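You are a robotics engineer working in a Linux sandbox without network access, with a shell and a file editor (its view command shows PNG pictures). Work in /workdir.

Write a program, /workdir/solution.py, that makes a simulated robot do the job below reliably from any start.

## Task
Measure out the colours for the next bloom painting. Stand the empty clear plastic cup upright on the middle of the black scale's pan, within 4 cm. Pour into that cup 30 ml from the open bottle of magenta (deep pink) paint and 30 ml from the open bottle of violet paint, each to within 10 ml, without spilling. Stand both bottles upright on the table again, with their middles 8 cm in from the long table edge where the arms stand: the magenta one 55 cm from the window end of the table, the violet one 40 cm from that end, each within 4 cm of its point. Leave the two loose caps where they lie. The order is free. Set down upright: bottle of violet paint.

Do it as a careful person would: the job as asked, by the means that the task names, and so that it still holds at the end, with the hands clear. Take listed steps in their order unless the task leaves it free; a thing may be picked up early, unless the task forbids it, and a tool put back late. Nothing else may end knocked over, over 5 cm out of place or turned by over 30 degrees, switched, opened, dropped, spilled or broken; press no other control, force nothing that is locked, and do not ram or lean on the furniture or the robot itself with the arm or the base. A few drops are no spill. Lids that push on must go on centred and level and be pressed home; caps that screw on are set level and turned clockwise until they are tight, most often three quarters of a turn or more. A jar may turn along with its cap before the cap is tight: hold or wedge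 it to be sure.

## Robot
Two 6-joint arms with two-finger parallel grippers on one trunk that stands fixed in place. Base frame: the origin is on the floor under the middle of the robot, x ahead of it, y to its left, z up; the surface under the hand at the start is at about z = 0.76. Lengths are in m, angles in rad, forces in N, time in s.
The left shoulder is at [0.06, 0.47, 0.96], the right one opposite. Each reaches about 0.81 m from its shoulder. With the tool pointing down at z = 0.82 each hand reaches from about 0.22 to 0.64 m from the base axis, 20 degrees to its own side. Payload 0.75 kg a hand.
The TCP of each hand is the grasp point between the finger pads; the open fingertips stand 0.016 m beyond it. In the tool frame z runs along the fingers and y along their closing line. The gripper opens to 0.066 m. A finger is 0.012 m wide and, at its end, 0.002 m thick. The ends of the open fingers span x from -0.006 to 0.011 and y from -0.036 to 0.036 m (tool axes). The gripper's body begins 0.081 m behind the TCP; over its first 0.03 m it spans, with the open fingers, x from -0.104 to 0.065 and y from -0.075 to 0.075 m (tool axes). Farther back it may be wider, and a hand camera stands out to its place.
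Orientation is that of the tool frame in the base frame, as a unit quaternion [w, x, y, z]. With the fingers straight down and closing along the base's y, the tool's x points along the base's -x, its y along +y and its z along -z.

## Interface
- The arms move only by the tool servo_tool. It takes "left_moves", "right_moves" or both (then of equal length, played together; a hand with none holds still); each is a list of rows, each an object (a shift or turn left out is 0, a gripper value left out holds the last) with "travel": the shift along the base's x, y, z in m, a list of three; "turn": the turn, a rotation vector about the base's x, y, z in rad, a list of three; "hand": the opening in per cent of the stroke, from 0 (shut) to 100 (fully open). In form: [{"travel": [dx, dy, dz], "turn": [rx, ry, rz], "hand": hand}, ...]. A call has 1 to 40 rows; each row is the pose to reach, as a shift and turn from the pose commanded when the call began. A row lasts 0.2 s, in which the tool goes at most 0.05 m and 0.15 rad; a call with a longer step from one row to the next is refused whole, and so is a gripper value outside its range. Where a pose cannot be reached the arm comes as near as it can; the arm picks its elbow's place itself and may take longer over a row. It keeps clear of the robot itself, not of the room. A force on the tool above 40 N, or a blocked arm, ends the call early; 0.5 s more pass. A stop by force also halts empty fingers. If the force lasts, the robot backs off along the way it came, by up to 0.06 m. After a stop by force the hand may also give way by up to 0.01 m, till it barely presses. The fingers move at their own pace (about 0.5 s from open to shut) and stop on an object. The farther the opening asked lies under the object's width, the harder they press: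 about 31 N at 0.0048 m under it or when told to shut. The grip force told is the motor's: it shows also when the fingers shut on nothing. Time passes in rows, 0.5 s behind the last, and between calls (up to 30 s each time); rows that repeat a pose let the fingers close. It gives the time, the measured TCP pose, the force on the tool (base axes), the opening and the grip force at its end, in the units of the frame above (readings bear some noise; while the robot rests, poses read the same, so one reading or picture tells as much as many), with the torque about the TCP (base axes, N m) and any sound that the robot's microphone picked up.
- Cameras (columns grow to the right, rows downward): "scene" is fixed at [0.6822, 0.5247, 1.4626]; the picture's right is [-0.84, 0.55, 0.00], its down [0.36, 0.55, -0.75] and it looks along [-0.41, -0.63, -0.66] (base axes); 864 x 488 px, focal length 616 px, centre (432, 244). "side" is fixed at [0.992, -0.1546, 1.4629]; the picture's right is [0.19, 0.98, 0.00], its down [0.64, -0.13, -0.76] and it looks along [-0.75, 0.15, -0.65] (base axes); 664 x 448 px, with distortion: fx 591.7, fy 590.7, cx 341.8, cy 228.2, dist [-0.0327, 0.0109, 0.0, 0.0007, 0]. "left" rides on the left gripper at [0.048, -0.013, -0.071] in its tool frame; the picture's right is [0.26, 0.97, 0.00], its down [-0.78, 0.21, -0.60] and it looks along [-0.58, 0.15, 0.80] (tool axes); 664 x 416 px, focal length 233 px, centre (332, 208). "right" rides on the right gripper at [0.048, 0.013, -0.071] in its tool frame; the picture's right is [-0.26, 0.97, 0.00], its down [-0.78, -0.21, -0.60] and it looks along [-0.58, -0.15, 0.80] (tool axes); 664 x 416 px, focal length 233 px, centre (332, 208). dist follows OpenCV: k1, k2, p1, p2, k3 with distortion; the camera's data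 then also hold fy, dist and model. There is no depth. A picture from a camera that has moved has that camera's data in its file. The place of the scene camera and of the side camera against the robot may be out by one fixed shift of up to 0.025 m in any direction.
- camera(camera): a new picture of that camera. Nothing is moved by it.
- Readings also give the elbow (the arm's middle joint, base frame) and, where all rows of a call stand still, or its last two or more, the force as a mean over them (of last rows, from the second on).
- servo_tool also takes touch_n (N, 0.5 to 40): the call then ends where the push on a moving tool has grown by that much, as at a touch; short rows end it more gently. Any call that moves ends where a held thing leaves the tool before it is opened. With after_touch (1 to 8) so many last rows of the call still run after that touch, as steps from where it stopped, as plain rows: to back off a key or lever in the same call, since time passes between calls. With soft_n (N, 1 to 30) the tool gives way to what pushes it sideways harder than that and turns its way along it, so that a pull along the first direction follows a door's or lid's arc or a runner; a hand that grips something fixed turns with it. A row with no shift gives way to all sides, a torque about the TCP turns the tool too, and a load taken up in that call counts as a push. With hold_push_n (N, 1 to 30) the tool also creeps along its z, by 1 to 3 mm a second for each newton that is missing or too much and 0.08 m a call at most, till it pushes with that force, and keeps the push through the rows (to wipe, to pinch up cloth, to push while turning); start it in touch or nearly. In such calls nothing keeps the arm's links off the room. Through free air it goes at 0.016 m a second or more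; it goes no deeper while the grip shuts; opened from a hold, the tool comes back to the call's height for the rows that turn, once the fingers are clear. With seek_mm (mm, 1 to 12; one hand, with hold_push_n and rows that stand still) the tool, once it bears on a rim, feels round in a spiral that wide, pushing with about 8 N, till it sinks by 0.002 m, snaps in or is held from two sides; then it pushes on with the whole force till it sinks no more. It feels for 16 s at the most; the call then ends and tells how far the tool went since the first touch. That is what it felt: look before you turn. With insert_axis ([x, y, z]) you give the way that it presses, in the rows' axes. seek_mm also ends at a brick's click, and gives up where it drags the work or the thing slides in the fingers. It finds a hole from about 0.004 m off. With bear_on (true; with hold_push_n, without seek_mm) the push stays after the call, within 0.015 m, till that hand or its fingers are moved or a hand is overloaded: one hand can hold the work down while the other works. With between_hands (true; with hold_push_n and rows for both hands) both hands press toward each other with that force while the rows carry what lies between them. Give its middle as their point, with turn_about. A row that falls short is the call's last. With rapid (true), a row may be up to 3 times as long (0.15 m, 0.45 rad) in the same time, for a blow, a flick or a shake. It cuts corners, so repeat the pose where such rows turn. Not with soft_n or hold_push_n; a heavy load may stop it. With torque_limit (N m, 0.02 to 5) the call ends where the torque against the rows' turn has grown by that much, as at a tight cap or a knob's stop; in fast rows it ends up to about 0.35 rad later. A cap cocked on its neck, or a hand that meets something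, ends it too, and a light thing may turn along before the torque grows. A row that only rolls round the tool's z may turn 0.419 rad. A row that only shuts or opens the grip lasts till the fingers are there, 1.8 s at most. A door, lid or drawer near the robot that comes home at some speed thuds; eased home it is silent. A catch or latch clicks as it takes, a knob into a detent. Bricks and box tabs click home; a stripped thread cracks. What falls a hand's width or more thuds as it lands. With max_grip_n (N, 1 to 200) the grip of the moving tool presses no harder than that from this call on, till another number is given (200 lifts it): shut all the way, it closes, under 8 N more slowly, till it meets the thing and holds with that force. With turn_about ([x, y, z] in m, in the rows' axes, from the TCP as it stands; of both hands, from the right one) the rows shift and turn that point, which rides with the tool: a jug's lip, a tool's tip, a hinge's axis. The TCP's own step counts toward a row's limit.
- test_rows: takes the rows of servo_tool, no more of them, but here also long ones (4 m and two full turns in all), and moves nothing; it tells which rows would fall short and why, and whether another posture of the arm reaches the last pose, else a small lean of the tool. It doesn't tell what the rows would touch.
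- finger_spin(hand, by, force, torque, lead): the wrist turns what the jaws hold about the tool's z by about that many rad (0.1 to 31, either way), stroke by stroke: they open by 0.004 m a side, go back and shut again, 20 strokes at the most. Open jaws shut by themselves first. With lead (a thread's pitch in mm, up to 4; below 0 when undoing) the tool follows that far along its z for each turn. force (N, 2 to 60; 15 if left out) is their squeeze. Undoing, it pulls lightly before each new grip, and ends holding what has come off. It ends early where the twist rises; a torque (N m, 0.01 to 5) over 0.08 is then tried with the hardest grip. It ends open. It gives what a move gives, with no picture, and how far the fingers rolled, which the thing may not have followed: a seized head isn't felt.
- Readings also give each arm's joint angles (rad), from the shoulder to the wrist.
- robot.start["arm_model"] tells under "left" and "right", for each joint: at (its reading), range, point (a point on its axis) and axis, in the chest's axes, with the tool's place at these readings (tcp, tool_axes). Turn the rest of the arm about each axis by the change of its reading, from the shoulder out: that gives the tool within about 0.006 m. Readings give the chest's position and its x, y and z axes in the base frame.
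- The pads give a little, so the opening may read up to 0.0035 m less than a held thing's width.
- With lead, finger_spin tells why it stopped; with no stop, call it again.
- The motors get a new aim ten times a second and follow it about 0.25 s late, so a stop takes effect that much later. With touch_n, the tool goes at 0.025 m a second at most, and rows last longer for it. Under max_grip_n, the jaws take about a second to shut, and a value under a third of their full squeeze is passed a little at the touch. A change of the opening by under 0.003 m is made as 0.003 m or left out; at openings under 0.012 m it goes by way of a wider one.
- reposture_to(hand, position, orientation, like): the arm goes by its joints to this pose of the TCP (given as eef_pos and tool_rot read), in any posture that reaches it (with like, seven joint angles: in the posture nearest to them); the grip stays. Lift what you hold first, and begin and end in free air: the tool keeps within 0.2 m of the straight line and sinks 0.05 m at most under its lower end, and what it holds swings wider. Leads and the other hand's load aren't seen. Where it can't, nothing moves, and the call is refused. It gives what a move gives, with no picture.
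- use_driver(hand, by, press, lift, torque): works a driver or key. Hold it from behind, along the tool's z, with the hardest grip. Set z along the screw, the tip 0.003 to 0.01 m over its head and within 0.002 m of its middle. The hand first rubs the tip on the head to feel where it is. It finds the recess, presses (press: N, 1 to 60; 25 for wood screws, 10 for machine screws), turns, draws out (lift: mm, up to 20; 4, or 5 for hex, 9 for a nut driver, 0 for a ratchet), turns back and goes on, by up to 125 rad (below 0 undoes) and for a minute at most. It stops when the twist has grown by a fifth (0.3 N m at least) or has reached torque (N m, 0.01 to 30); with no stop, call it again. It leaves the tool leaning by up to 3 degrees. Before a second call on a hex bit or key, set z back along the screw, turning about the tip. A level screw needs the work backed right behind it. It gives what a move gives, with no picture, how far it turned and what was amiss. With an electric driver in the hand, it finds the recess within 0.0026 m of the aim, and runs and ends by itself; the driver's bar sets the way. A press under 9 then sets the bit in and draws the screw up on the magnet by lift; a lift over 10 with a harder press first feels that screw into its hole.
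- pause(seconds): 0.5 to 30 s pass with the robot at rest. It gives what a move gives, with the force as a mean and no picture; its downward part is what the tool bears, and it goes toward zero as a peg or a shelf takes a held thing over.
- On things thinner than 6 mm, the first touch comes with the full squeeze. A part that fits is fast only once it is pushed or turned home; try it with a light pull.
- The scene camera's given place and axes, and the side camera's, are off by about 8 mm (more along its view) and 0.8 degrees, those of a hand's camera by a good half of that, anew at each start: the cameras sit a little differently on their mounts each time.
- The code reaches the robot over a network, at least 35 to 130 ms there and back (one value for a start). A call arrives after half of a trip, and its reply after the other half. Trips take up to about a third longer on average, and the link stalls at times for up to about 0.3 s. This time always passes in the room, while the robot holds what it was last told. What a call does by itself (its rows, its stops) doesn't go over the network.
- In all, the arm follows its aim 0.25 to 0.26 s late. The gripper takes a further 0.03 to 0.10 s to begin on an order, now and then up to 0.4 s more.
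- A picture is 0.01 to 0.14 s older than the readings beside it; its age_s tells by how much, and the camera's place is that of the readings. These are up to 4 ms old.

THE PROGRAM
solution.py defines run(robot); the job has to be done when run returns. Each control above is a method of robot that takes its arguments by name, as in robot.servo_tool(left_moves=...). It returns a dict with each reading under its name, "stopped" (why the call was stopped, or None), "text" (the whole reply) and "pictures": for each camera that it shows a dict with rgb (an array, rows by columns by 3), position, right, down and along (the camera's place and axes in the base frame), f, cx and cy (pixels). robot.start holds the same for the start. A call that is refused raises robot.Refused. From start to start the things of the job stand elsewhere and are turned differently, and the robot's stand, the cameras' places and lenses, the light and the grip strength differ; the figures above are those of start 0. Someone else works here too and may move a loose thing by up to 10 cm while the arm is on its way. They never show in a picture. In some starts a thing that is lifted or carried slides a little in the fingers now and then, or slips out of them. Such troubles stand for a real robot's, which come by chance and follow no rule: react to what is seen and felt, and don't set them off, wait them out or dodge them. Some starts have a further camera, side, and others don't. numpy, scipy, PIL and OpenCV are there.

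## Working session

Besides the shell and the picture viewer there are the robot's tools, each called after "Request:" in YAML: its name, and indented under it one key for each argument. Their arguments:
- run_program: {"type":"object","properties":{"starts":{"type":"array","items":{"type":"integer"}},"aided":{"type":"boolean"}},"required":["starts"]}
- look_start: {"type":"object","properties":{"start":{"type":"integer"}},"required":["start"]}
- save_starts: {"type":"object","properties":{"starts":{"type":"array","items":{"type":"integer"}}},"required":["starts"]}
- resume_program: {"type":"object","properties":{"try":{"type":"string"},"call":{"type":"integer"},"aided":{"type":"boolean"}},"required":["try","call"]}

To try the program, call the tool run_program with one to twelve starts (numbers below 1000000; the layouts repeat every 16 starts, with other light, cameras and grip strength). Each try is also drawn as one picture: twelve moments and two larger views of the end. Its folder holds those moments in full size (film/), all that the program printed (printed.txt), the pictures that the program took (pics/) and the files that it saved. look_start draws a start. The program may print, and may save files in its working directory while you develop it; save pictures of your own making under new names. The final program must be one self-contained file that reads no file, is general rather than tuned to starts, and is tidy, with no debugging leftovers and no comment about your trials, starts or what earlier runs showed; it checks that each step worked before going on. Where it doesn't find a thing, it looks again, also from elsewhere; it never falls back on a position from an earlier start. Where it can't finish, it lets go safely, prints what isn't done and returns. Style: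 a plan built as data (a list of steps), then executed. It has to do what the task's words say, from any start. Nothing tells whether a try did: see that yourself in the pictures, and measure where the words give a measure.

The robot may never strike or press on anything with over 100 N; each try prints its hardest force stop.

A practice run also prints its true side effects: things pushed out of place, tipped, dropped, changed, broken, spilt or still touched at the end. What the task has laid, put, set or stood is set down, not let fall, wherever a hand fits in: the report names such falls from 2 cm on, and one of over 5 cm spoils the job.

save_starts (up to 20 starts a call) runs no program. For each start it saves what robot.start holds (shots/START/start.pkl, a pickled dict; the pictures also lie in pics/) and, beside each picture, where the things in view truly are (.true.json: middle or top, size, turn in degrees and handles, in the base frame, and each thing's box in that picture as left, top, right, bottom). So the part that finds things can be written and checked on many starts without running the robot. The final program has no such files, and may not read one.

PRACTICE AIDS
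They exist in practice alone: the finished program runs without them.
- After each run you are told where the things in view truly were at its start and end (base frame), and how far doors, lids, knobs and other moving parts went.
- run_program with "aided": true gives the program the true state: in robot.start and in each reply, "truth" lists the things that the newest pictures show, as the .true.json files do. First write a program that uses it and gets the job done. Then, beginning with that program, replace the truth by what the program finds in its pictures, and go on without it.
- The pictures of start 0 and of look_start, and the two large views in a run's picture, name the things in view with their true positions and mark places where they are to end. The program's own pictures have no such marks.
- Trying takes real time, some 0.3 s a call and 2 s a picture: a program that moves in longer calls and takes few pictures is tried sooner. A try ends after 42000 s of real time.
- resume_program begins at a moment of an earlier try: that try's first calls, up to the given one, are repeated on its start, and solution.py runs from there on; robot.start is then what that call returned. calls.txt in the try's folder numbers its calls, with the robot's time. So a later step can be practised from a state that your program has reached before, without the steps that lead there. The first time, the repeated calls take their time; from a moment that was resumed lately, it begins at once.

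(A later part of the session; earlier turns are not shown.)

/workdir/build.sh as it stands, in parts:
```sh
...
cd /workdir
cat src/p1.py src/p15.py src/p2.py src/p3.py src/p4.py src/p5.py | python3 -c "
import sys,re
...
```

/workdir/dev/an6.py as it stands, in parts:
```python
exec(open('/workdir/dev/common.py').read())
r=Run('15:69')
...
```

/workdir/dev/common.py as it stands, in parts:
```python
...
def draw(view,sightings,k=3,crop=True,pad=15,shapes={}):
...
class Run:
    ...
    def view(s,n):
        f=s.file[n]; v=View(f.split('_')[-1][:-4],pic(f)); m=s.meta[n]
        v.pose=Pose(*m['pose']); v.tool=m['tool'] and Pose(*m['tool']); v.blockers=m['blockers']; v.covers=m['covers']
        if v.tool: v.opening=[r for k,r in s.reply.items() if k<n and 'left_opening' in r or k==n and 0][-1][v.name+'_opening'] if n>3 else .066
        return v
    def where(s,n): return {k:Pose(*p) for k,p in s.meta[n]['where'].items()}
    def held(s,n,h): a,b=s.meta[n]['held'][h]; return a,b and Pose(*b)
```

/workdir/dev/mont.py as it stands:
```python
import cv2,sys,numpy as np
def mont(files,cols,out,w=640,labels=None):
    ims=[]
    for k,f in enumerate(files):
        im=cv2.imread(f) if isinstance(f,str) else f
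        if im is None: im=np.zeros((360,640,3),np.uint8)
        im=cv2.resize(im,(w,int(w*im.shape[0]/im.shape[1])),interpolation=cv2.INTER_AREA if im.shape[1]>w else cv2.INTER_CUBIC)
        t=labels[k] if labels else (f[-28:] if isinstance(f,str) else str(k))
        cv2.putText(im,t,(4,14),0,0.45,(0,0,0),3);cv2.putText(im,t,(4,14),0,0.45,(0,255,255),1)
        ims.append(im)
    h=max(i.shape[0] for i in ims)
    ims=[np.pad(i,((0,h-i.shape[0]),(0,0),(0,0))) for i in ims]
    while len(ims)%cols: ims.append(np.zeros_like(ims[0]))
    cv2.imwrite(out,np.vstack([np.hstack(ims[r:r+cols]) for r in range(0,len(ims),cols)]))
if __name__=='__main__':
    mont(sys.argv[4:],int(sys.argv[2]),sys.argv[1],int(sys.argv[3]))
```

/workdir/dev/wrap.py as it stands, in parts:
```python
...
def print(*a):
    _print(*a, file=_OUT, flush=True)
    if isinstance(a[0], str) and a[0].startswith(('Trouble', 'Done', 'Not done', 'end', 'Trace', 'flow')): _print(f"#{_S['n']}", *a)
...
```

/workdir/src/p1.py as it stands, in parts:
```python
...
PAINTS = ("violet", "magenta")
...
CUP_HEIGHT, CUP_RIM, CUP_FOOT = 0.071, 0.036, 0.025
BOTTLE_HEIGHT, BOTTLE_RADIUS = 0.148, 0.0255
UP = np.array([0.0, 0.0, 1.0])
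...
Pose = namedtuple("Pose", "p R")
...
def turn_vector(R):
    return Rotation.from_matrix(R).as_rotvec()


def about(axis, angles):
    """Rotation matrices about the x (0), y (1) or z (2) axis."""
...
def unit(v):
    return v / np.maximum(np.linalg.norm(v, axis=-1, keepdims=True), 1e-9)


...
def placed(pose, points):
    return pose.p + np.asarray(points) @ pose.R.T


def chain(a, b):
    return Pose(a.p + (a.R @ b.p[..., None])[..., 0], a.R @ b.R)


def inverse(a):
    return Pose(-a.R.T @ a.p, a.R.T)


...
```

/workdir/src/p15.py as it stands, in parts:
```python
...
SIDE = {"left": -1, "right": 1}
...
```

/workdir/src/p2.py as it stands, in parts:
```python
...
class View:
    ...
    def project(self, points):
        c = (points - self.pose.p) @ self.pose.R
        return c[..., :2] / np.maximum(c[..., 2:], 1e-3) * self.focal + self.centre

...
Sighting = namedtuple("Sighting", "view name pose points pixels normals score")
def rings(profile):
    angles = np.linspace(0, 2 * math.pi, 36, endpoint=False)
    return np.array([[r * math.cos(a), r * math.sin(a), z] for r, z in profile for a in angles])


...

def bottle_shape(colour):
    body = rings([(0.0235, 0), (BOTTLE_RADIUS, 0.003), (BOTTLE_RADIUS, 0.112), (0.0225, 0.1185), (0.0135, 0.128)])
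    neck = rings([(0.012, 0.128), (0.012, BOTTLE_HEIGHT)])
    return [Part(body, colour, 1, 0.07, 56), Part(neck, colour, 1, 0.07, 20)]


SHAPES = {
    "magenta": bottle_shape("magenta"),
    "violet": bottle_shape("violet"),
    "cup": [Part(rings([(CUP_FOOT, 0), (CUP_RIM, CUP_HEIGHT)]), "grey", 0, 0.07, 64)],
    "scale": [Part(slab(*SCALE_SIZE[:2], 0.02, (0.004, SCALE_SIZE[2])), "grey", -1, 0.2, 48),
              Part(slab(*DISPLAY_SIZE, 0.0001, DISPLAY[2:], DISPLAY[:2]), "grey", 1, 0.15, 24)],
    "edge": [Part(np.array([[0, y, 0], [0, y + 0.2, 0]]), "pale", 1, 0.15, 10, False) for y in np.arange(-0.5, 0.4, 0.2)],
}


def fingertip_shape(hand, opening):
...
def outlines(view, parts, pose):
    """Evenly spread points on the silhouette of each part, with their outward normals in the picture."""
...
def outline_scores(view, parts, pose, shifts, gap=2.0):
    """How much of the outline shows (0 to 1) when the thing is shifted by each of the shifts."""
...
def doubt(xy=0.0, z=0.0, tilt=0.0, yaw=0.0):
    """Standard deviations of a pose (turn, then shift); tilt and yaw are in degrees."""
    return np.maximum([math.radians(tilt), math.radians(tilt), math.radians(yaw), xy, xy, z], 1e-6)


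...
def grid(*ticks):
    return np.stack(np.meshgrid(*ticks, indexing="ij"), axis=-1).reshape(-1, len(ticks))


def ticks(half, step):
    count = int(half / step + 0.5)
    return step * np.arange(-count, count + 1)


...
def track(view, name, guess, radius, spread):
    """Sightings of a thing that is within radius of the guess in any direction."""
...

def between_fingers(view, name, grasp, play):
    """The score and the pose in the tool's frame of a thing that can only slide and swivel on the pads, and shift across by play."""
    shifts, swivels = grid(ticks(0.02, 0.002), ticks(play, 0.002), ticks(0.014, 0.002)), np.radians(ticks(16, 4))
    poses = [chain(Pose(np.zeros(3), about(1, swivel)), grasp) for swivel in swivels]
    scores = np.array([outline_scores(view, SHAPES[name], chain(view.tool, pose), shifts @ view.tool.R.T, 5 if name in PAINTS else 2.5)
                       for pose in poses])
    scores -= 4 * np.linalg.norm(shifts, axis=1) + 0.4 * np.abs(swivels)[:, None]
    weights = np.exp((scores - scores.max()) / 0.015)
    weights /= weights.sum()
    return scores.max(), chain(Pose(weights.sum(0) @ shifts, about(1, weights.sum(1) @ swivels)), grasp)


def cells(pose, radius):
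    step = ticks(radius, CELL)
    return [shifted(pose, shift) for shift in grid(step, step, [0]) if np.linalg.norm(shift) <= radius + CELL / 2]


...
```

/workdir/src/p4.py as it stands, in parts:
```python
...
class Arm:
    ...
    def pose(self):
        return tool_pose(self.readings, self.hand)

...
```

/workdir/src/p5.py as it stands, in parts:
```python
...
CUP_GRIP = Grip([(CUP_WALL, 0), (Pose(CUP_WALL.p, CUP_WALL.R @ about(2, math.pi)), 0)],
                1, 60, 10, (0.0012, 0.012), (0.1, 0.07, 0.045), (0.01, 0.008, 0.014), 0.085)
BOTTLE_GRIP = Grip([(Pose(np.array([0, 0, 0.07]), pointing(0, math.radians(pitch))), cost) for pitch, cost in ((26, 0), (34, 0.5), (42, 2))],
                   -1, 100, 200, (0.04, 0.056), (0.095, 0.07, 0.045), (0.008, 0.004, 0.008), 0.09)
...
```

View /workdir/dev/m1.png

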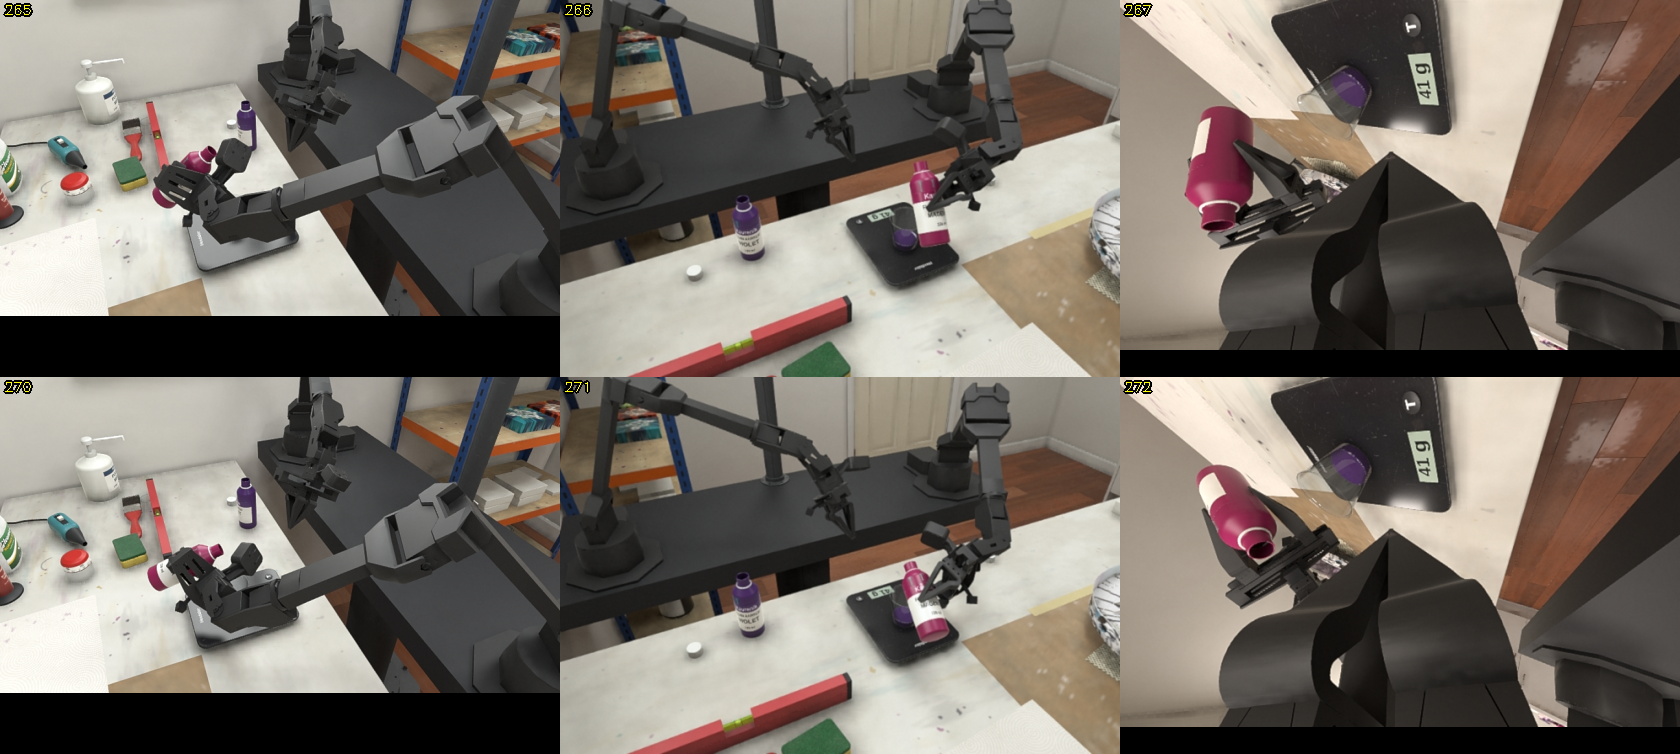

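```bash
cd /workdir; cat > dev/an7.py <<'E'
exec(open('/workdir/dev/common.py').read())
r=Run('15:85')
for n in (267,272,271):
    v=r.view(n); w=r.where(n)
    print(n,[(round(s.score,2),len(s.pixels),(s.pose.p-w['cup'].p).round(3)) for s in track(v,'cup',w['cup'],0.03,doubt(.03,.015,3))], [len(o.points) for o in outlines(v,SHAPES['cup'],w['cup'])])
ims=[]
for k,n,h in [('15:13',197,'left'),('15:13',360,'left'),('15:15',388,'left'),('14:10',250,'left'),('15:11',211,'left'),('15:13',65,'right'),('15:37',209,'right'),('15:21',86,'right'),('12:8',211,'left')]:
    r=Run(k); v=r.view(n); nm,g=r.held(n,h)
    if not nm: nm='magenta'; g=inverse(BOTTLE_GRIP.holds[0][0])
    s=Sighting(v,nm,chain(v.tool,g),None,[],None,0); im=draw(v,[s],1,False); cv2.putText(im,f'{k} {n}',(5,20),0,.7,(0,255,255),2); ims.append(cv2.resize(im,(560,351)))
cv2.imwrite('dev/m1.png',np.vstack([np.hstack(ims[i:i+3]) for i in (0,3,6)]))
E
OMP_NUM_THREADS=1 python3 dev/an7.py
```

```text
267 [(0.75, 57, array([ 0.001, -0.016, -0.006])), (0.67, 54, array([ 0.023, -0.   , -0.017]))] [64]
272 [(0.56, 51, array([ 0.023, -0.004, -0.017])), (0.53, 47, array([ 0.003, -0.016,  0.004]))] [64]
271 [(0.51, 40, array([-0.001,  0.005,  0.008]))] [49]
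```

View /workdir/dev/m1.png

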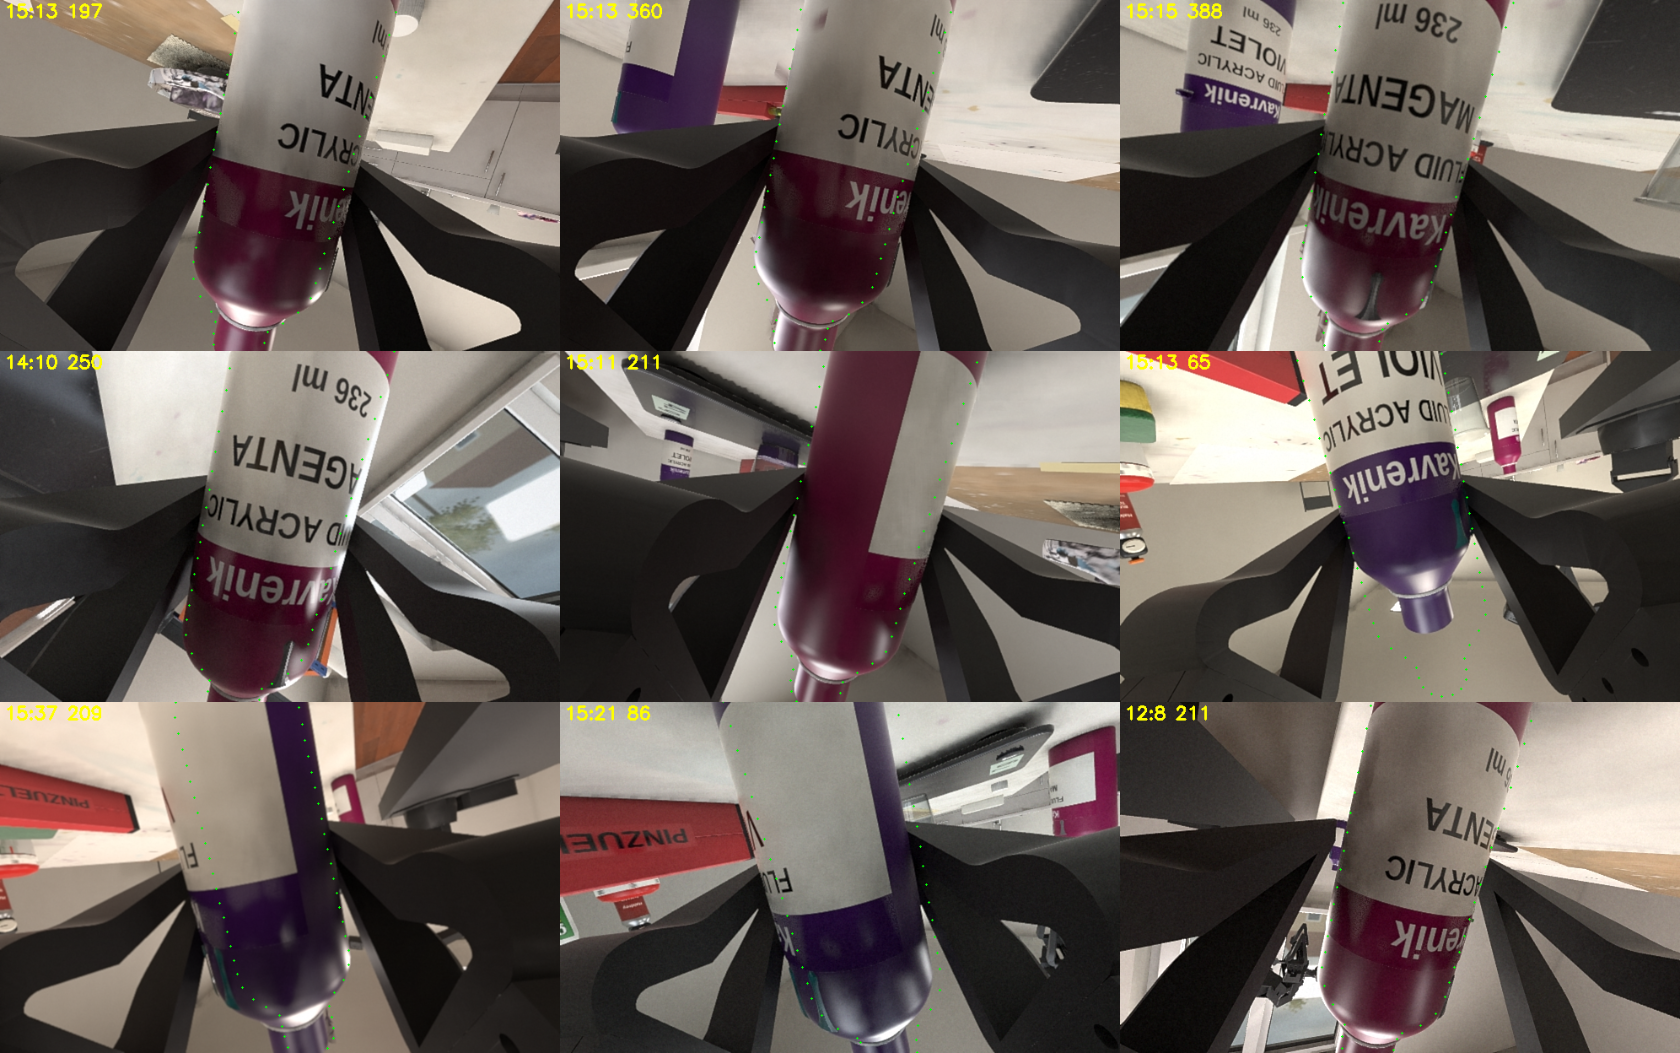

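```bash
cd /workdir; for f in runs/01[245]_*/dev.txt; do echo -n "${f:5:12} "; grep -E "fingers (violet|magenta)" $f | awk '{for(i=1;i<=NF;i++) if($i=="open" && $(i+1)<0.06) printf "%s%d ", substr($3,1,1), $(i+1)*10000}'; echo; done; sed -n '/pick violet/,/pour violet/p' runs/015_start21/dev.txt | cut -c1-120 | grep -v "reach miss"; grep "fingers violet" runs/015_start37/dev.txt
```

```text
012_start1/d v497 v497 v497 v497 v497 v497 v494 v494 m502 m502 m502 m497 m497 m497 m497 m497 
012_start2/d v499 v499 v499 v499 v496 v496 v496 m499 m499 m499 m499 m499 m496 m496 
012_start4/d v492 v492 v492 v492 v492 v492 v483 v483 m495 m499 m499 m490 m490 m489 m489 m489 
012_start7/d v486 v486 v486 v486 v480 v477 v477 m502 m502 m502 m502 m502 m502 m502 
012_start8/d v497 v497 v497 v497 v497 v497 v497 v497 m499 m499 m499 m499 m499 m497 m497 
012_start9/d v496 v496 v496 v497 v497 v496 v496 m502 m502 m502 m502 m502 m500 m497 
014_start10/ v483 v483 v483 v483 v483 v474 v474 m494 m494 m494 m494 m484 m483 m483 
015_start11/ v495 v495 v495 v495 v495 v495 v495 m495 m495 m495 m495 m495 m495 m495 m495 m495 m495 
015_start12/ v492 v492 v492 v492 v492 v492 v492 v492 m497 m497 m497 m497 m497 m497 m496 m496 
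015_start13/ v496 v496 v496 v496 v496 v496 v496 m496 m496 m496 m496 m496 m496 m496 
015_start14/ v497 v497 v497 v497 v497 v497 v497 m497 m494 m494 m494 m494 m494 m494 m494 
015_start15/ v490 v490 v490 v490 v490 v490 v490 v490 m497 m497 m497 m497 m497 m497 m497 
015_start21/ v469 v469 v469 v469 v469 v469 v469 m496 m496 m496 m496 m496 m492 m492 
015_start37/ v496 v496 v496 v496 v496 v496 v480 v480 m496 m496 m496 m496 m496 m496 m496 
015_start48/ v497 v497 v497 v497 v497 v495 v495 m497 m497 m497 m497 m497 m497 m497 
015_start51/ v478 v478 v478 v478 v478 v478 v478 v478 m484 m484 m484 m484 m484 m484 m484 
015_start54/ v499 v499 v499 v499 v499 v499 v499 v499 m499 m499 m499 m499 m499 m499 m496 m496 
015_start69/ v499 v494 v491 v491 v480 v480 v478 v478 m497 m497 m497 m497 m497 m497 m497 
015_start85/ v490 v490 v490 v490 v490 v488 v488 m495 m495 m495 m495 m495 m495 m495 m483 m483 m483 m483 m483 m483 m483 
#69 t=65 pick violet
  #73 loc scale err[-1  2  0] t0/0; violet err[ 1 -1  0] t0/0; magenta err[-2  1  0] t0/0; cup err[-1  2  0] t0/0 
  #78 ahead right violet (array([ 55, -26, 131]), 'violet err[23 -4  2] t4/0')
  #80 ahead right violet (array([ 64,   0, 100]), 'violet err[21 -5  0] t3/0')
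  #82 ahead right violet (array([63,  1, 75]), 'violet err[20 -4  0] t3/0')
  #84 fingers violet 0.50 [0 0 0] 0 open 0.066 [0.76, 0.908] 0
  #86 fingers violet 0.33 [-5  0 13] 0 open 0.0469 [0.76, 0.908] 0
  #88 fingers violet 0.36 [-2  0  3] -1 open 0.0469 [0.85, 0.999] 0
#88 t=84 pour violet
  #82 fingers violet 0.64 [-2  2  1] 0 open 0.0659 [0.76, 0.908] 0
  #84 fingers violet 0.60 [ 0  0 -1] 0 open 0.0496 [0.76, 0.908] 0
  #86 fingers violet 0.60 [0 0 0] 0 open 0.0496 [0.849, 0.997] 0
  #94 fingers violet 0.59 [0 0 0] 0 open 0.0496 [0.851, 1.0] 0
  #96 fingers violet 0.38 [-8  0  4] -1 open 0.0496 [0.861, 1.009] 43
  #101 fingers violet 0.46 [-1  0  3] -2 open 0.0496 [0.863, 0.972] 66
  #106 fingers violet 0.46 [3 0 1] -3 open 0.0496 [0.86, 0.966] 67
  #209 fingers violet 0.34 [17  0 -8] 1 open 0.048 [0.838, 0.993] 6
  #214 fingers violet 0.42 [7 0 4] 1 open 0.048 [0.78, 0.929] 1
```

```bash
cd /workdir; cat > dev/an7.py <<'E'
exec(open('/workdir/dev/common.py').read())
ims=[]
for k,n,nm in [('12:8',205,'magenta'),('12:8',48,'violet'),('15:21',80,'violet')]:
    r=Run(k); v=r.view(n); s=track(v,nm,r.where(n)[nm],0.04,doubt(.02,.02,5))[0]
    im=cv2.resize(v.rgb[:,:,::-1],None,fx=3,fy=3,interpolation=cv2.INTER_CUBIC)
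    for z in (0.01,0.02,0.07,0.08,0.09,0.112):
        P=placed(s.pose,rings([(.0255,z)])); f=((P-placed(s.pose,[0,0,z]))*(v.pose.p-P)).sum(1)>0
        for u in v.project(P[f]): cv2.circle(im,tuple(((u+.5)*3).astype(int)),2,(0,255,0),-1)
    c=v.project(placed(s.pose,[0,0,.085])); ims.append(cv2.getRectSubPix(im,(400,760),tuple(c*3)))
cv2.imwrite('dev/m1.png',np.hstack(ims))
r=Run('15:21')
for n in (82,83,84,85,86,87,88):
    p=r.reply[n]; print(n,p.get('right_eef_pos'),[(t['centre'],t['tilt']) for t in p.get('truth') or [] if 'violet' in t['name']])
E
OMP_NUM_THREADS=1 python3 dev/an7.py
```

```text
82 None [([0.425, -0.163, 0.834], 0)]
83 [0.4439, -0.1672, 0.8313] [([0.425, -0.163, 0.834], 0)]
84 None [([0.425, -0.163, 0.834], 0)]
85 [0.4442, -0.1664, 0.8312] [([0.429, -0.165, 0.834], 0)]
86 None [([0.429, -0.165, 0.834], 0)]
87 [0.4421, -0.1659, 0.9225] [([0.428, -0.165, 0.924], 0)]
88 None [([0.428, -0.165, 0.924], 0)]
```

View /workdir/dev/m1.png

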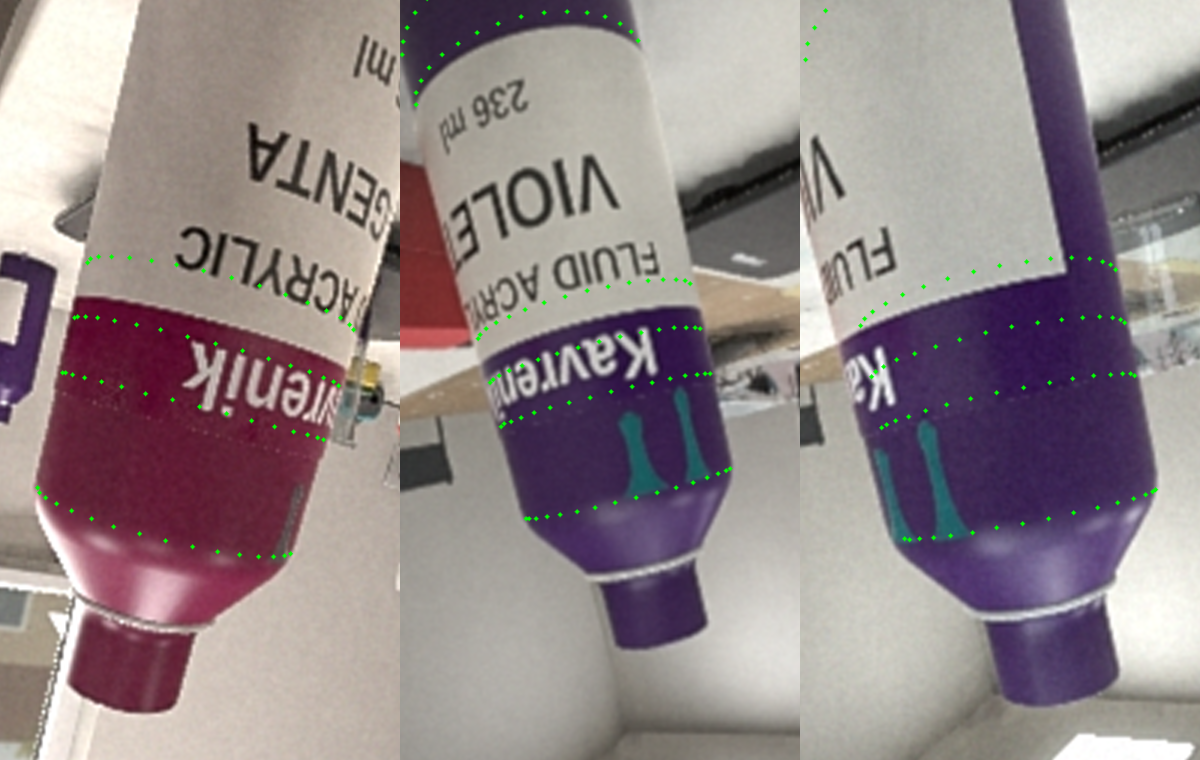

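```bash
cd /workdir; python3 - <<'E'
def sub(f,a,b):
    s=open(f).read(); assert s.count(a)==1,(f,a,s.count(a)); open(f,'w').write(s.replace(a,b))
f='src/p2.py'
sub(f,'''def bottle_shape(colour):
    body = rings([(0.0235, 0), (BOTTLE_RADIUS, 0.003), (BOTTLE_RADIUS, 0.112)''','''def bottle_shape(colour, foot=((0.0235, 0), (BOTTLE_RADIUS, 0.003))):
    body = rings([*foot, (BOTTLE_RADIUS, 0.112)''')
sub(f,'''np.arange(-0.5, 0.4, 0.2)],
}
''','''np.arange(-0.5, 0.4, 0.2)],
}
HELD_SHAPES = {"cup": SHAPES["cup"], **{paint: bottle_shape(paint, [(BOTTLE_RADIUS, LABEL_TOP)]) for paint in PAINTS}}
''')
s=open(f).read(); a=s.index('def between_fingers'); b=s.index('def cells(')
s=s[:a]+'''def between_fingers(view, name, grasp, play):
    """The score and the pose in the tool's frame of a thing that can only slide and swivel on the pads, and shift across by play."""
    axis, across = grasp.R[:, 2], np.array([0.0, 1.0, 0.0])
    steps, swivels = grid(np.arange(-0.044, 0.017, 0.002), ticks(play, 0.002), ticks(0.012, 0.002)), np.radians(ticks(16, 4))
    shifts = steps @ np.array([axis, across, np.cross(axis, across)])
    poses = [chain(Pose(np.zeros(3), about(1, swivel)), grasp) for swivel in swivels]
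    scores = np.array([outline_scores(view, HELD_SHAPES[name], chain(view.tool, pose), shifts @ view.tool.R.T, 5 if name in PAINTS else 2.5)
                       for pose in poses])
    scores -= 4 * np.minimum(np.linalg.norm(shifts, axis=1), 0.02) + 0.4 * np.abs(swivels)[:, None]
    weights = np.exp((scores - scores.max()) / 0.015)
    weights /= weights.sum()
    return scores.max(), chain(Pose(weights.sum(0) @ shifts, about(1, weights.sum(1) @ swivels)), grasp)


'''+s[b:]
open(f,'w').write(s)
sub('src/p1.py','BOTTLE_HEIGHT, BOTTLE_RADIUS = 0.148, 0.0255','BOTTLE_HEIGHT, BOTTLE_RADIUS, LABEL_TOP = 0.148, 0.0255, 0.076')
E
cat > dev/t17.py <<'E'
exec(open('/workdir/dev/common.py').read())
# in-hand fits, chained as the program would; prints grasp height on the thing, radial offset, swivel, score
which=sys.argv[1]
for k in sys.argv[2:]:
    r=Run(k); out=[]; cur=None; t0=time.time(); c=0
    for n in sorted(r.file):
        cam=r.file[n].split('_')[-1][:-4]
        if cam not in SIDE: continue
        nm,g=r.held(n,cam)
        if not nm or (nm=='cup')!=(which=='cup'): 
            continue
        if cur is None or cur[0]!=nm or n-cur[2]>150: cur=[nm,g,n]; out.append(nm[0].upper())
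        v=r.view(n); sc,p=between_fingers(v,nm,cur[1],0.004); c+=1
        p=Pose(p.p-[0,(p.p-cur[1].p)[1],0],p.R); cur[1]=p; cur[2]=n; q=inverse(p).p
        out.append(f'{q[2]*1e3:.0f},{(q[0] if nm=="cup" else q@unit(inverse(p).R[:,2]*[1,1,0]))*1e3:.0f},{math.degrees(math.asin(p.R[2,2])):.0f}:{sc*100:.0f}')
    print(k,' '.join(out),flush=True)
E
export OMP_NUM_THREADS=1 OPENBLAS_NUM_THREADS=1; time (python3 dev/t17.py b 15:{11,12,13,14,15,21,37,48,51,54} > /tmp/a.txt &  python3 dev/t17.py b 15:{69,85} 14:10 12:{1,2,4,7,8,9} > /tmp/b.txt; wait); cat /tmp/a.txt /tmp/b.txt
```

```text
15:11 V 69,-2,-28:62 69,-1,-29:65 68,-3,-29:58 67,-4,-29:42 68,-4,-29:43 69,-5,-31:53 69,-6,-32:51 M 63,-4,-26:45 63,-4,-26:47 63,-4,-26:47 61,-2,-27:30 65,-2,-27:36 66,-1,-27:36 67,-1,-27:36 68,-0,-27:34 64,-4,-29:42 64,-7,-31:38
15:12 V 61,-12,-30:67 61,-14,-31:71 61,-14,-31:73 59,-18,-31:67 60,-17,-31:73 60,-18,-32:71 60,-16,-32:70 60,-15,-32:66 M 58,-15,-29:64 57,-17,-29:74 56,-17,-29:76 57,-18,-30:46 57,-16,-29:52 57,-16,-29:54 60,-18,-33:66 60,-18,-33:67
15:13 V 63,-7,-28:59 96,-6,-27:55 100,-2,-27:84 106,-2,-26:79 106,-1,-26:82 112,-1,-27:91 112,-1,-27:89 M 59,-10,-28:54 73,-1,-29:60 73,-1,-29:68 74,-1,-31:50 74,-1,-33:54 77,-3,-31:47 77,-2,-31:51
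15:14 V 62,-9,-29:61 59,-15,-32:67 59,-15,-32:74 59,-16,-32:73 58,-17,-33:70 58,-18,-33:74 58,-18,-33:74 M 65,-7,-28:66 64,-7,-28:71 64,-7,-28:74 64,-7,-29:53 65,-7,-29:65 65,-7,-29:61 65,-7,-29:69 65,-8,-29:53
15:15 V 70,1,-26:63 70,1,-27:64 70,1,-27:61 68,-0,-25:48 69,1,-26:55 69,1,-26:56 67,-0,-26:50 63,-3,-26:53 M 67,-11,-35:43 67,-15,-39:49 67,-14,-39:54 67,-16,-40:47 67,-18,-40:56 66,-19,-39:45 65,-20,-40:44
15:21 V 61,-1,-27:45 56,-6,-27:46 53,-14,-27:49 52,-14,-27:47 52,-16,-26:57 52,-16,-28:51 54,-15,-29:49 M 65,-2,-25:55 64,-3,-25:55 64,-3,-25:55 63,-4,-25:40 60,-7,-25:46 61,-6,-25:56 61,-6,-25:45
15:37 V 59,-11,-28:58 60,-10,-28:59 59,-9,-28:64 56,-16,-29:62 56,-17,-29:64 57,-17,-29:63 68,-4,-33:49 79,3,-30:60 M 61,-5,-25:55 59,-6,-25:57 61,-3,-24:55 49,-14,-25:45 51,-20,-31:44 55,-21,-34:61 55,-22,-35:57
15:48 V 65,-4,-26:67 64,-6,-26:67 64,-6,-26:66 58,-14,-26:63 60,-18,-30:63 62,-15,-31:67 63,-14,-32:62 M 61,-3,-25:50 61,-4,-26:51 61,-4,-27:50 58,-7,-29:47 58,-15,-32:47 58,-10,-32:42 59,-10,-32:45
15:51 V 74,6,-26:63 72,4,-26:62 74,6,-25:63 74,5,-26:50 72,3,-26:57 73,4,-26:64 73,5,-26:59 72,3,-26:57 M 58,-9,-27:44 56,-10,-27:60 56,-11,-27:59 56,-12,-28:49 59,-10,-30:45 59,-11,-30:62 59,-14,-32:54
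15:54 V 67,-2,-26:68 68,-2,-26:67 67,-3,-26:67 60,-10,-26:59 60,-16,-29:63 60,-21,-33:66 60,-15,-32:68 60,-16,-32:71 M 65,-4,-29:40 64,-7,-32:45 61,-12,-34:49 62,-12,-36:40 63,-18,-37:49 63,-19,-37:50 65,-13,-40:55 64,-17,-40:51
15:69 V 69,-0,-26:60 68,1,-26:59 68,-0,-27:57 68,0,-27:52 57,-7,-27:50 57,-8,-28:60 61,-8,-27:61 61,-8,-27:62 M 68,-2,-26:46 67,-2,-26:50 67,-3,-26:49 57,-8,-29:36 62,-12,-31:41 77,-2,-32:46 77,-2,-32:46
15:85 V 70,-0,-26:57 70,1,-26:60 60,-4,-26:53 51,-16,-26:57 50,-22,-28:58 52,-21,-30:62 54,-22,-32:64 M 66,-5,-25:56 63,-7,-25:59 61,-9,-26:57 54,-19,-27:48 56,-22,-30:48 56,-23,-31:73 57,-24,-32:63 57,-16,-32:57 57,-16,-32:65 57,-16,-32:67 56,-17,-31:50 58,-21,-35:46 59,-18,-35:61 59,-17,-34:52
14:10 V 72,2,-26:68 72,2,-26:65 72,2,-26:59 76,2,-26:44 74,3,-26:53 75,7,-27:45 74,8,-24:46 M 58,-2,-26:40 53,-3,-27:39 52,-3,-27:43 52,-4,-26:39 53,-3,-27:32 54,-1,-27:44 54,-1,-27:39
12:1 V 70,0,-27:64 70,0,-27:65 70,0,-27:61 63,-5,-26:44 60,-11,-29:44 61,-12,-30:46 66,-6,-34:52 67,-5,-33:52 M 54,-15,-30:55 55,-16,-32:58 56,-18,-33:59 56,-12,-35:40 56,-14,-35:38 56,-14,-36:34 58,-20,-38:53 58,-21,-39:46
12:2 V 69,-1,-26:61 69,-2,-26:63 67,-3,-26:62 69,-2,-31:56 69,-4,-31:65 82,3,-30:77 82,3,-30:79 M 66,-1,-26:44 67,-0,-25:51 67,-1,-25:50 64,-2,-25:41 64,-2,-25:42 63,-4,-25:57 63,-4,-25:48
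12:4 V 69,1,-26:56 69,0,-26:60 69,0,-26:60 67,-1,-26:57 68,-1,-26:56 65,-3,-26:53 59,-13,-37:54 60,-15,-39:64 M 66,-2,-34:43 98,-3,-42:44 99,-2,-41:62 100,-1,-42:57 100,1,-42:64 100,1,-41:55 100,1,-40:54 100,1,-39:54
12:7 V 67,-1,-27:65 68,0,-27:66 67,-1,-26:66 71,0,-28:57 68,4,-28:51 70,5,-29:44 67,2,-29:46 M 58,-10,-27:58 58,-10,-27:59 58,-10,-27:62 59,-10,-29:35 64,-9,-29:37 66,-7,-29:51 66,-7,-29:43
12:8 V 67,-1,-26:65 66,-2,-27:66 65,-3,-27:63 59,-9,-28:60 59,-11,-28:65 60,-13,-29:66 59,-13,-29:55 61,-10,-31:52 M 58,-4,-28:37 56,-8,-31:44 57,-11,-34:57 58,-9,-36:50 58,-17,-36:46 58,-17,-38:55 58,-19,-39:47
12:9 V 71,-2,-29:67 70,-2,-28:70 70,-2,-28:65 69,-3,-28:62 68,-3,-27:64 69,-2,-27:68 66,-4,-27:66 M 59,-6,-26:43 61,-6,-26:53 60,-6,-26:54 58,-5,-28:31 62,-7,-27:35 61,-7,-27:51 61,-6,-28:42
real	0m19.479s
user	0m34.108s
sys	0m2.832s
```

```bash
cd /workdir; python3 - <<'E'
def sub(f,a,b):
    s=open(f).read(); assert s.count(a)==1,(f,a,s.count(a)); open(f,'w').write(s.replace(a,b))
sub('src/p2.py','ticks(play, 0.002), ticks(0.012, 0.002))','ticks(play, 0.002), ticks(0.004, 0.002))')
sub('dev/t17.py','cur[1]=p; cur[2]=n','cur[2]=n')
sub('dev/t17.py',"cur=[nm,g,n];","cur=[nm,g if nm=='cup' else inverse(min(BOTTLE_GRIP.holds,key=lambda h:abs(h[0].R[2,2]-g.R[2,2]))[0]),n];")
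sub('dev/t17.py',"out.append(f'{q[2]*1e3:.0f},{(q[0] if nm==\"cup\" else q@unit(inverse(p).R[:,2]*[1,1,0]))*1e3:.0f},{math.degrees(math.asin(p.R[2,2])):.0f}:{sc*100:.0f}')","out.append(f'{q[2]*1e3:.0f},{math.degrees(turn_vector(p.R@cur[1].R.T)[1]):.0f}:{sc*100:.0f}')")
E
export OMP_NUM_THREADS=1 OPENBLAS_NUM_THREADS=1; (python3 dev/t17.py b 15:{11,12,13,14,15,21,37,48,51,54} > /tmp/a.txt &  python3 dev/t17.py b 15:{69,85} 14:10 12:{1,2,4,7,8,9} > /tmp/b.txt; wait); cat /tmp/a.txt /tmp/b.txt | sed 's/,-0:/:/g; s/,0:/:/g'
```

```text
15:11 V 68:61 69,-1:64 67:57 71,-1:42 70,-2:42 69,-1:51 69,-2:48 M 62,3:47 63,2:43 63,1:44 63,-1:29 65:36 68:33 68,-1:34 69:34 68,-1:40 68,-1:34
15:12 V 71:60 71:59 70:56 67:48 70:54 68:53 70:54 69:51 M 66:58 66:59 67:59 66:42 67:42 67:42 67:53 68:51
15:13 V 69:56 100:53 102,1:50 102,1:59 106:60 111,2:58 112,1:59 M 67:50 73,-4:62 74,-4:64 74,-4:53 74,-4:56 77,-3:45 77,-3:45
15:14 V 70:60 70:61 68:57 66:60 67,-1:52 69,-1:59 69:56 M 66:69 66:68 66:68 66:43 66:58 66:57 65:62 65:48
15:15 V 70,-1:65 69,-1:65 70,-1:61 69,1:47 69,-1:50 70,-1:51 67,-1:48 64:47 M 71,1:41 72,2:44 72,1:43 62,-1:40 70,1:45 65,4:32 66,3:33
15:21 V 62,-1:44 61:47 65,1:44 62,-2:33 69,3:38 56:46 56:44 M 66:55 67:55 67:55 65:37 67:43 66:55 68:42
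15:37 V 65:54 62:57 62:55 64:49 65:40 66:38 68:62 78,-1:62 M 64:55 65:54 67:57 57,-2:36 67:39 66:51 64:47
15:48 V 67,2:65 67,2:63 68,1:58 67,3:55 70:55 66,2:65 66,3:64 M 64,1:48 65,1:48 65,1:49 59,-2:37 63,-2:38 63:39 63,1:40
15:51 V 72:62 71:62 71:59 71,-1:48 71:58 71:63 71:55 70:58 M 67:43 67:53 66:52 60,-3:37 63:45 67:55 67,-1:45
15:54 V 68:65 68:63 67:65 67:57 66:63 66:65 66,1:65 67:61 M 66:41 68:47 68:45 60,-3:35 63:37 65:40 68,2:51 63,1:38
15:69 V 70,-1:59 69:59 69:57 70:53 57,2:49 57,2:47 67,1:51 71:51 M 68,1:45 68:48 68,1:48 56:35 61:40 76,-3:50 76,-2:41
15:85 V 68:57 70:59 63,1:53 68:46 68:45 68:54 66:51 M 68,1:54 68,1:55 68,1:55 67,1:40 65,2:45 68,1:54 68:46 64:43 64:49 64:52 58:35 66:43 63:49 62,1:41
14:10 V 72:65 72:64 72:59 73,-1:44 74:52 70,-2:39 73,-3:40 M 68:41 68:38 68:38 59,-3:30 63,-12:31 62,-1:41 55:36
12:1 V 70:65 70:66 70:62 68,1:42 69,-1:44 69:49 67:54 67:55 M 64,1:37 64,1:38 65,1:37 56,-4:29 65,-1:33 65,-1:29 65:49 64:42
12:2 V 70:63 69:61 69:59 69,-6:58 69,-4:62 82,-4:75 82,-4:71 M 66,2:42 66,2:48 65,3:49 64:41 68:41 65,1:54 68:46
12:4 V 70:56 70:56 70:57 68:55 71:53 70:53 57,-2:48 56,-1:45 M 66,-1:41 98,-4:51 98,-4:50 101,-4:48 99,-7:51 100,-4:45 99,-3:40 99,-4:41
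12:7 V 67:67 68:69 67:65 70,-2:60 68,-1:48 69,-6:43 65,-1:46 M 66,1:44 65,2:42 66,2:41 63:29 68:37 68:48 69:41
12:8 V 68:67 66:66 67:62 64,-2:52 68:48 66:48 61,-2:45 64:47 M 65:39 65:43 60:51 56,-4:38 63:36 65:51 64:37
12:9 V 69:69 69:70 69:65 69:61 68:65 69,-1:68 67:64 M 63,2:40 63,2:49 63,2:49 66,-1:28 66:38 64,2:46 63,2:41
```

```bash
cd /workdir; export OMP_NUM_THREADS=1 OPENBLAS_NUM_THREADS=1; cat > dev/t18.py <<'E'
exec(open('/workdir/dev/common.py').read())
for k in sys.argv[1:]:
    r=Run(k); out=[]; g0=None
    for n in sorted(r.file):
        cam=r.file[n].split('_')[-1][:-4]
        if cam not in SIDE: continue
        nm,g=r.held(n,cam)
        if nm!='cup': continue
        g0=g0 or inverse(min(CUP_GRIP.holds,key=lambda h:np.linalg.norm(inverse(h[0]).p-g.p))[0])
        v=r.view(n); sc,p=between_fingers(v,nm,g0,0.004)
        t=[t for t in r.reply[n]['truth'] if t['name']=='mixing cup']; rd=[q for m,q in r.reply.items() if m<n and 'left_opening' in q][-1]
        tz=(rd[cam+'_eef_pos'][2]-t[0]['centre'][2]+.0355)*1e3 if t else -1
        out.append(f'{inverse(p).p[2]*1e3:.0f}/{tz:.0f},{math.degrees(turn_vector(p.R@g0.R.T)[1]):.0f},t{t[0]["tilt"] if t else "?"}:{sc*100:.0f}')
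    print(k,' '.join(out),flush=True)
E
(python3 dev/t18.py 15:{11,12,13,14,15,21,37,48,51,54} > /tmp/a.txt &  python3 dev/t18.py 15:{69,85} 14:10 12:{1,2,4,7,8,9} > /tmp/b.txt; wait); cat /tmp/a.txt /tmp/b.txt
```

```text
15:11 53/43,-0,t4:65 54/41,0,t4:66 54/43,-2,t7:68 52/43,-0,t3:64
15:12 53/44,4,t1:70 48/44,4,t1:75 52/44,-0,t1:68 48/43,3,t8:77
15:13 63/58,0,t9:34 52/59,0,t7:31 95/59,-3,t8:55 49/62,4,t2:56
15:14 61/53,-0,t1:69 59/54,0,t1:65 59/54,-0,t2:65 57/55,-0,t2:83
15:15 58/52,-0,t0:62 55/53,0,t1:91 55/49,0,t3:72 55/50,0,t3:79
15:21 44/41,0,t0:81 45/41,0,t1:73 47/39,-0,t4:75 47/40,-0,t2:71
15:37 52/44,-3,t1:74 49/44,-0,t1:79 49/42,-0,t7:71 49/42,0,t7:72
15:48 49/48,0,t0:72 57/47,0,t1:68 49/48,0,t3:70 49/49,2,t3:59
15:51 49/42,-1,t1:70 50/41,-1,t1:69 49/40,-1,t3:67 49/39,-0,t12:66
15:54 55/54,-0,t0:79 53/56,0,t1:65 56/54,2,t4:58 55/54,4,t2:67
15:69 55/42,-0,t6:52 61/42,-0,t6:59 53/44,3,t2:56 91/43,0,t4:60
15:85 52/45,0,t0:68 54/46,0,t0:65 53/45,0,t3:69 53/46,-0,t2:66
14:10 51/47,-0,t1:58 49/47,-0,t1:67 49/49,-3,t3:69 49/49,-3,t3:71
12:1 55/54,0,t0:83 54/55,0,t1:71 55/55,1,t4:65 55/54,0,t1:72
12:2 55/53,0,t0:64 46/53,0,t2:72 54/54,0,t3:69 54/53,1,t2:63
12:4 45/43,0,t0:91 50/44,-1,t1:66 48/43,1,t2:65 49/44,4,t2:72
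12:7 47/46,-0,t1:66 61/46,0,t1:67 46/46,0,t2:62 46/45,-0,t2:61
12:8 50/45,-4,t5:66 49/45,-4,t5:74 49/47,-4,t3:73 49/47,-4,t3:69
12:9 51/45,-0,t1:65 53/44,0,t1:69 51/43,0,t2:60 52/44,0,t2:58
```

```bash
cd /workdir; cat > dev/an7.py <<'E'
exec(open('/workdir/dev/common.py').read())
r=Run('15:85'); ims=[]
for n in (267,272):
    v=r.view(n); w=r.where(n)
    for s in track(v,'cup',w['cup'],0.03,doubt(.03,.015,3)): ims.append(cv2.resize(draw(v,[s],6),(400,400)))
cv2.imwrite('dev/m1.png',np.hstack(ims))
E
OMP_NUM_THREADS=1 python3 dev/an7.py
```

```text
(no output)
```

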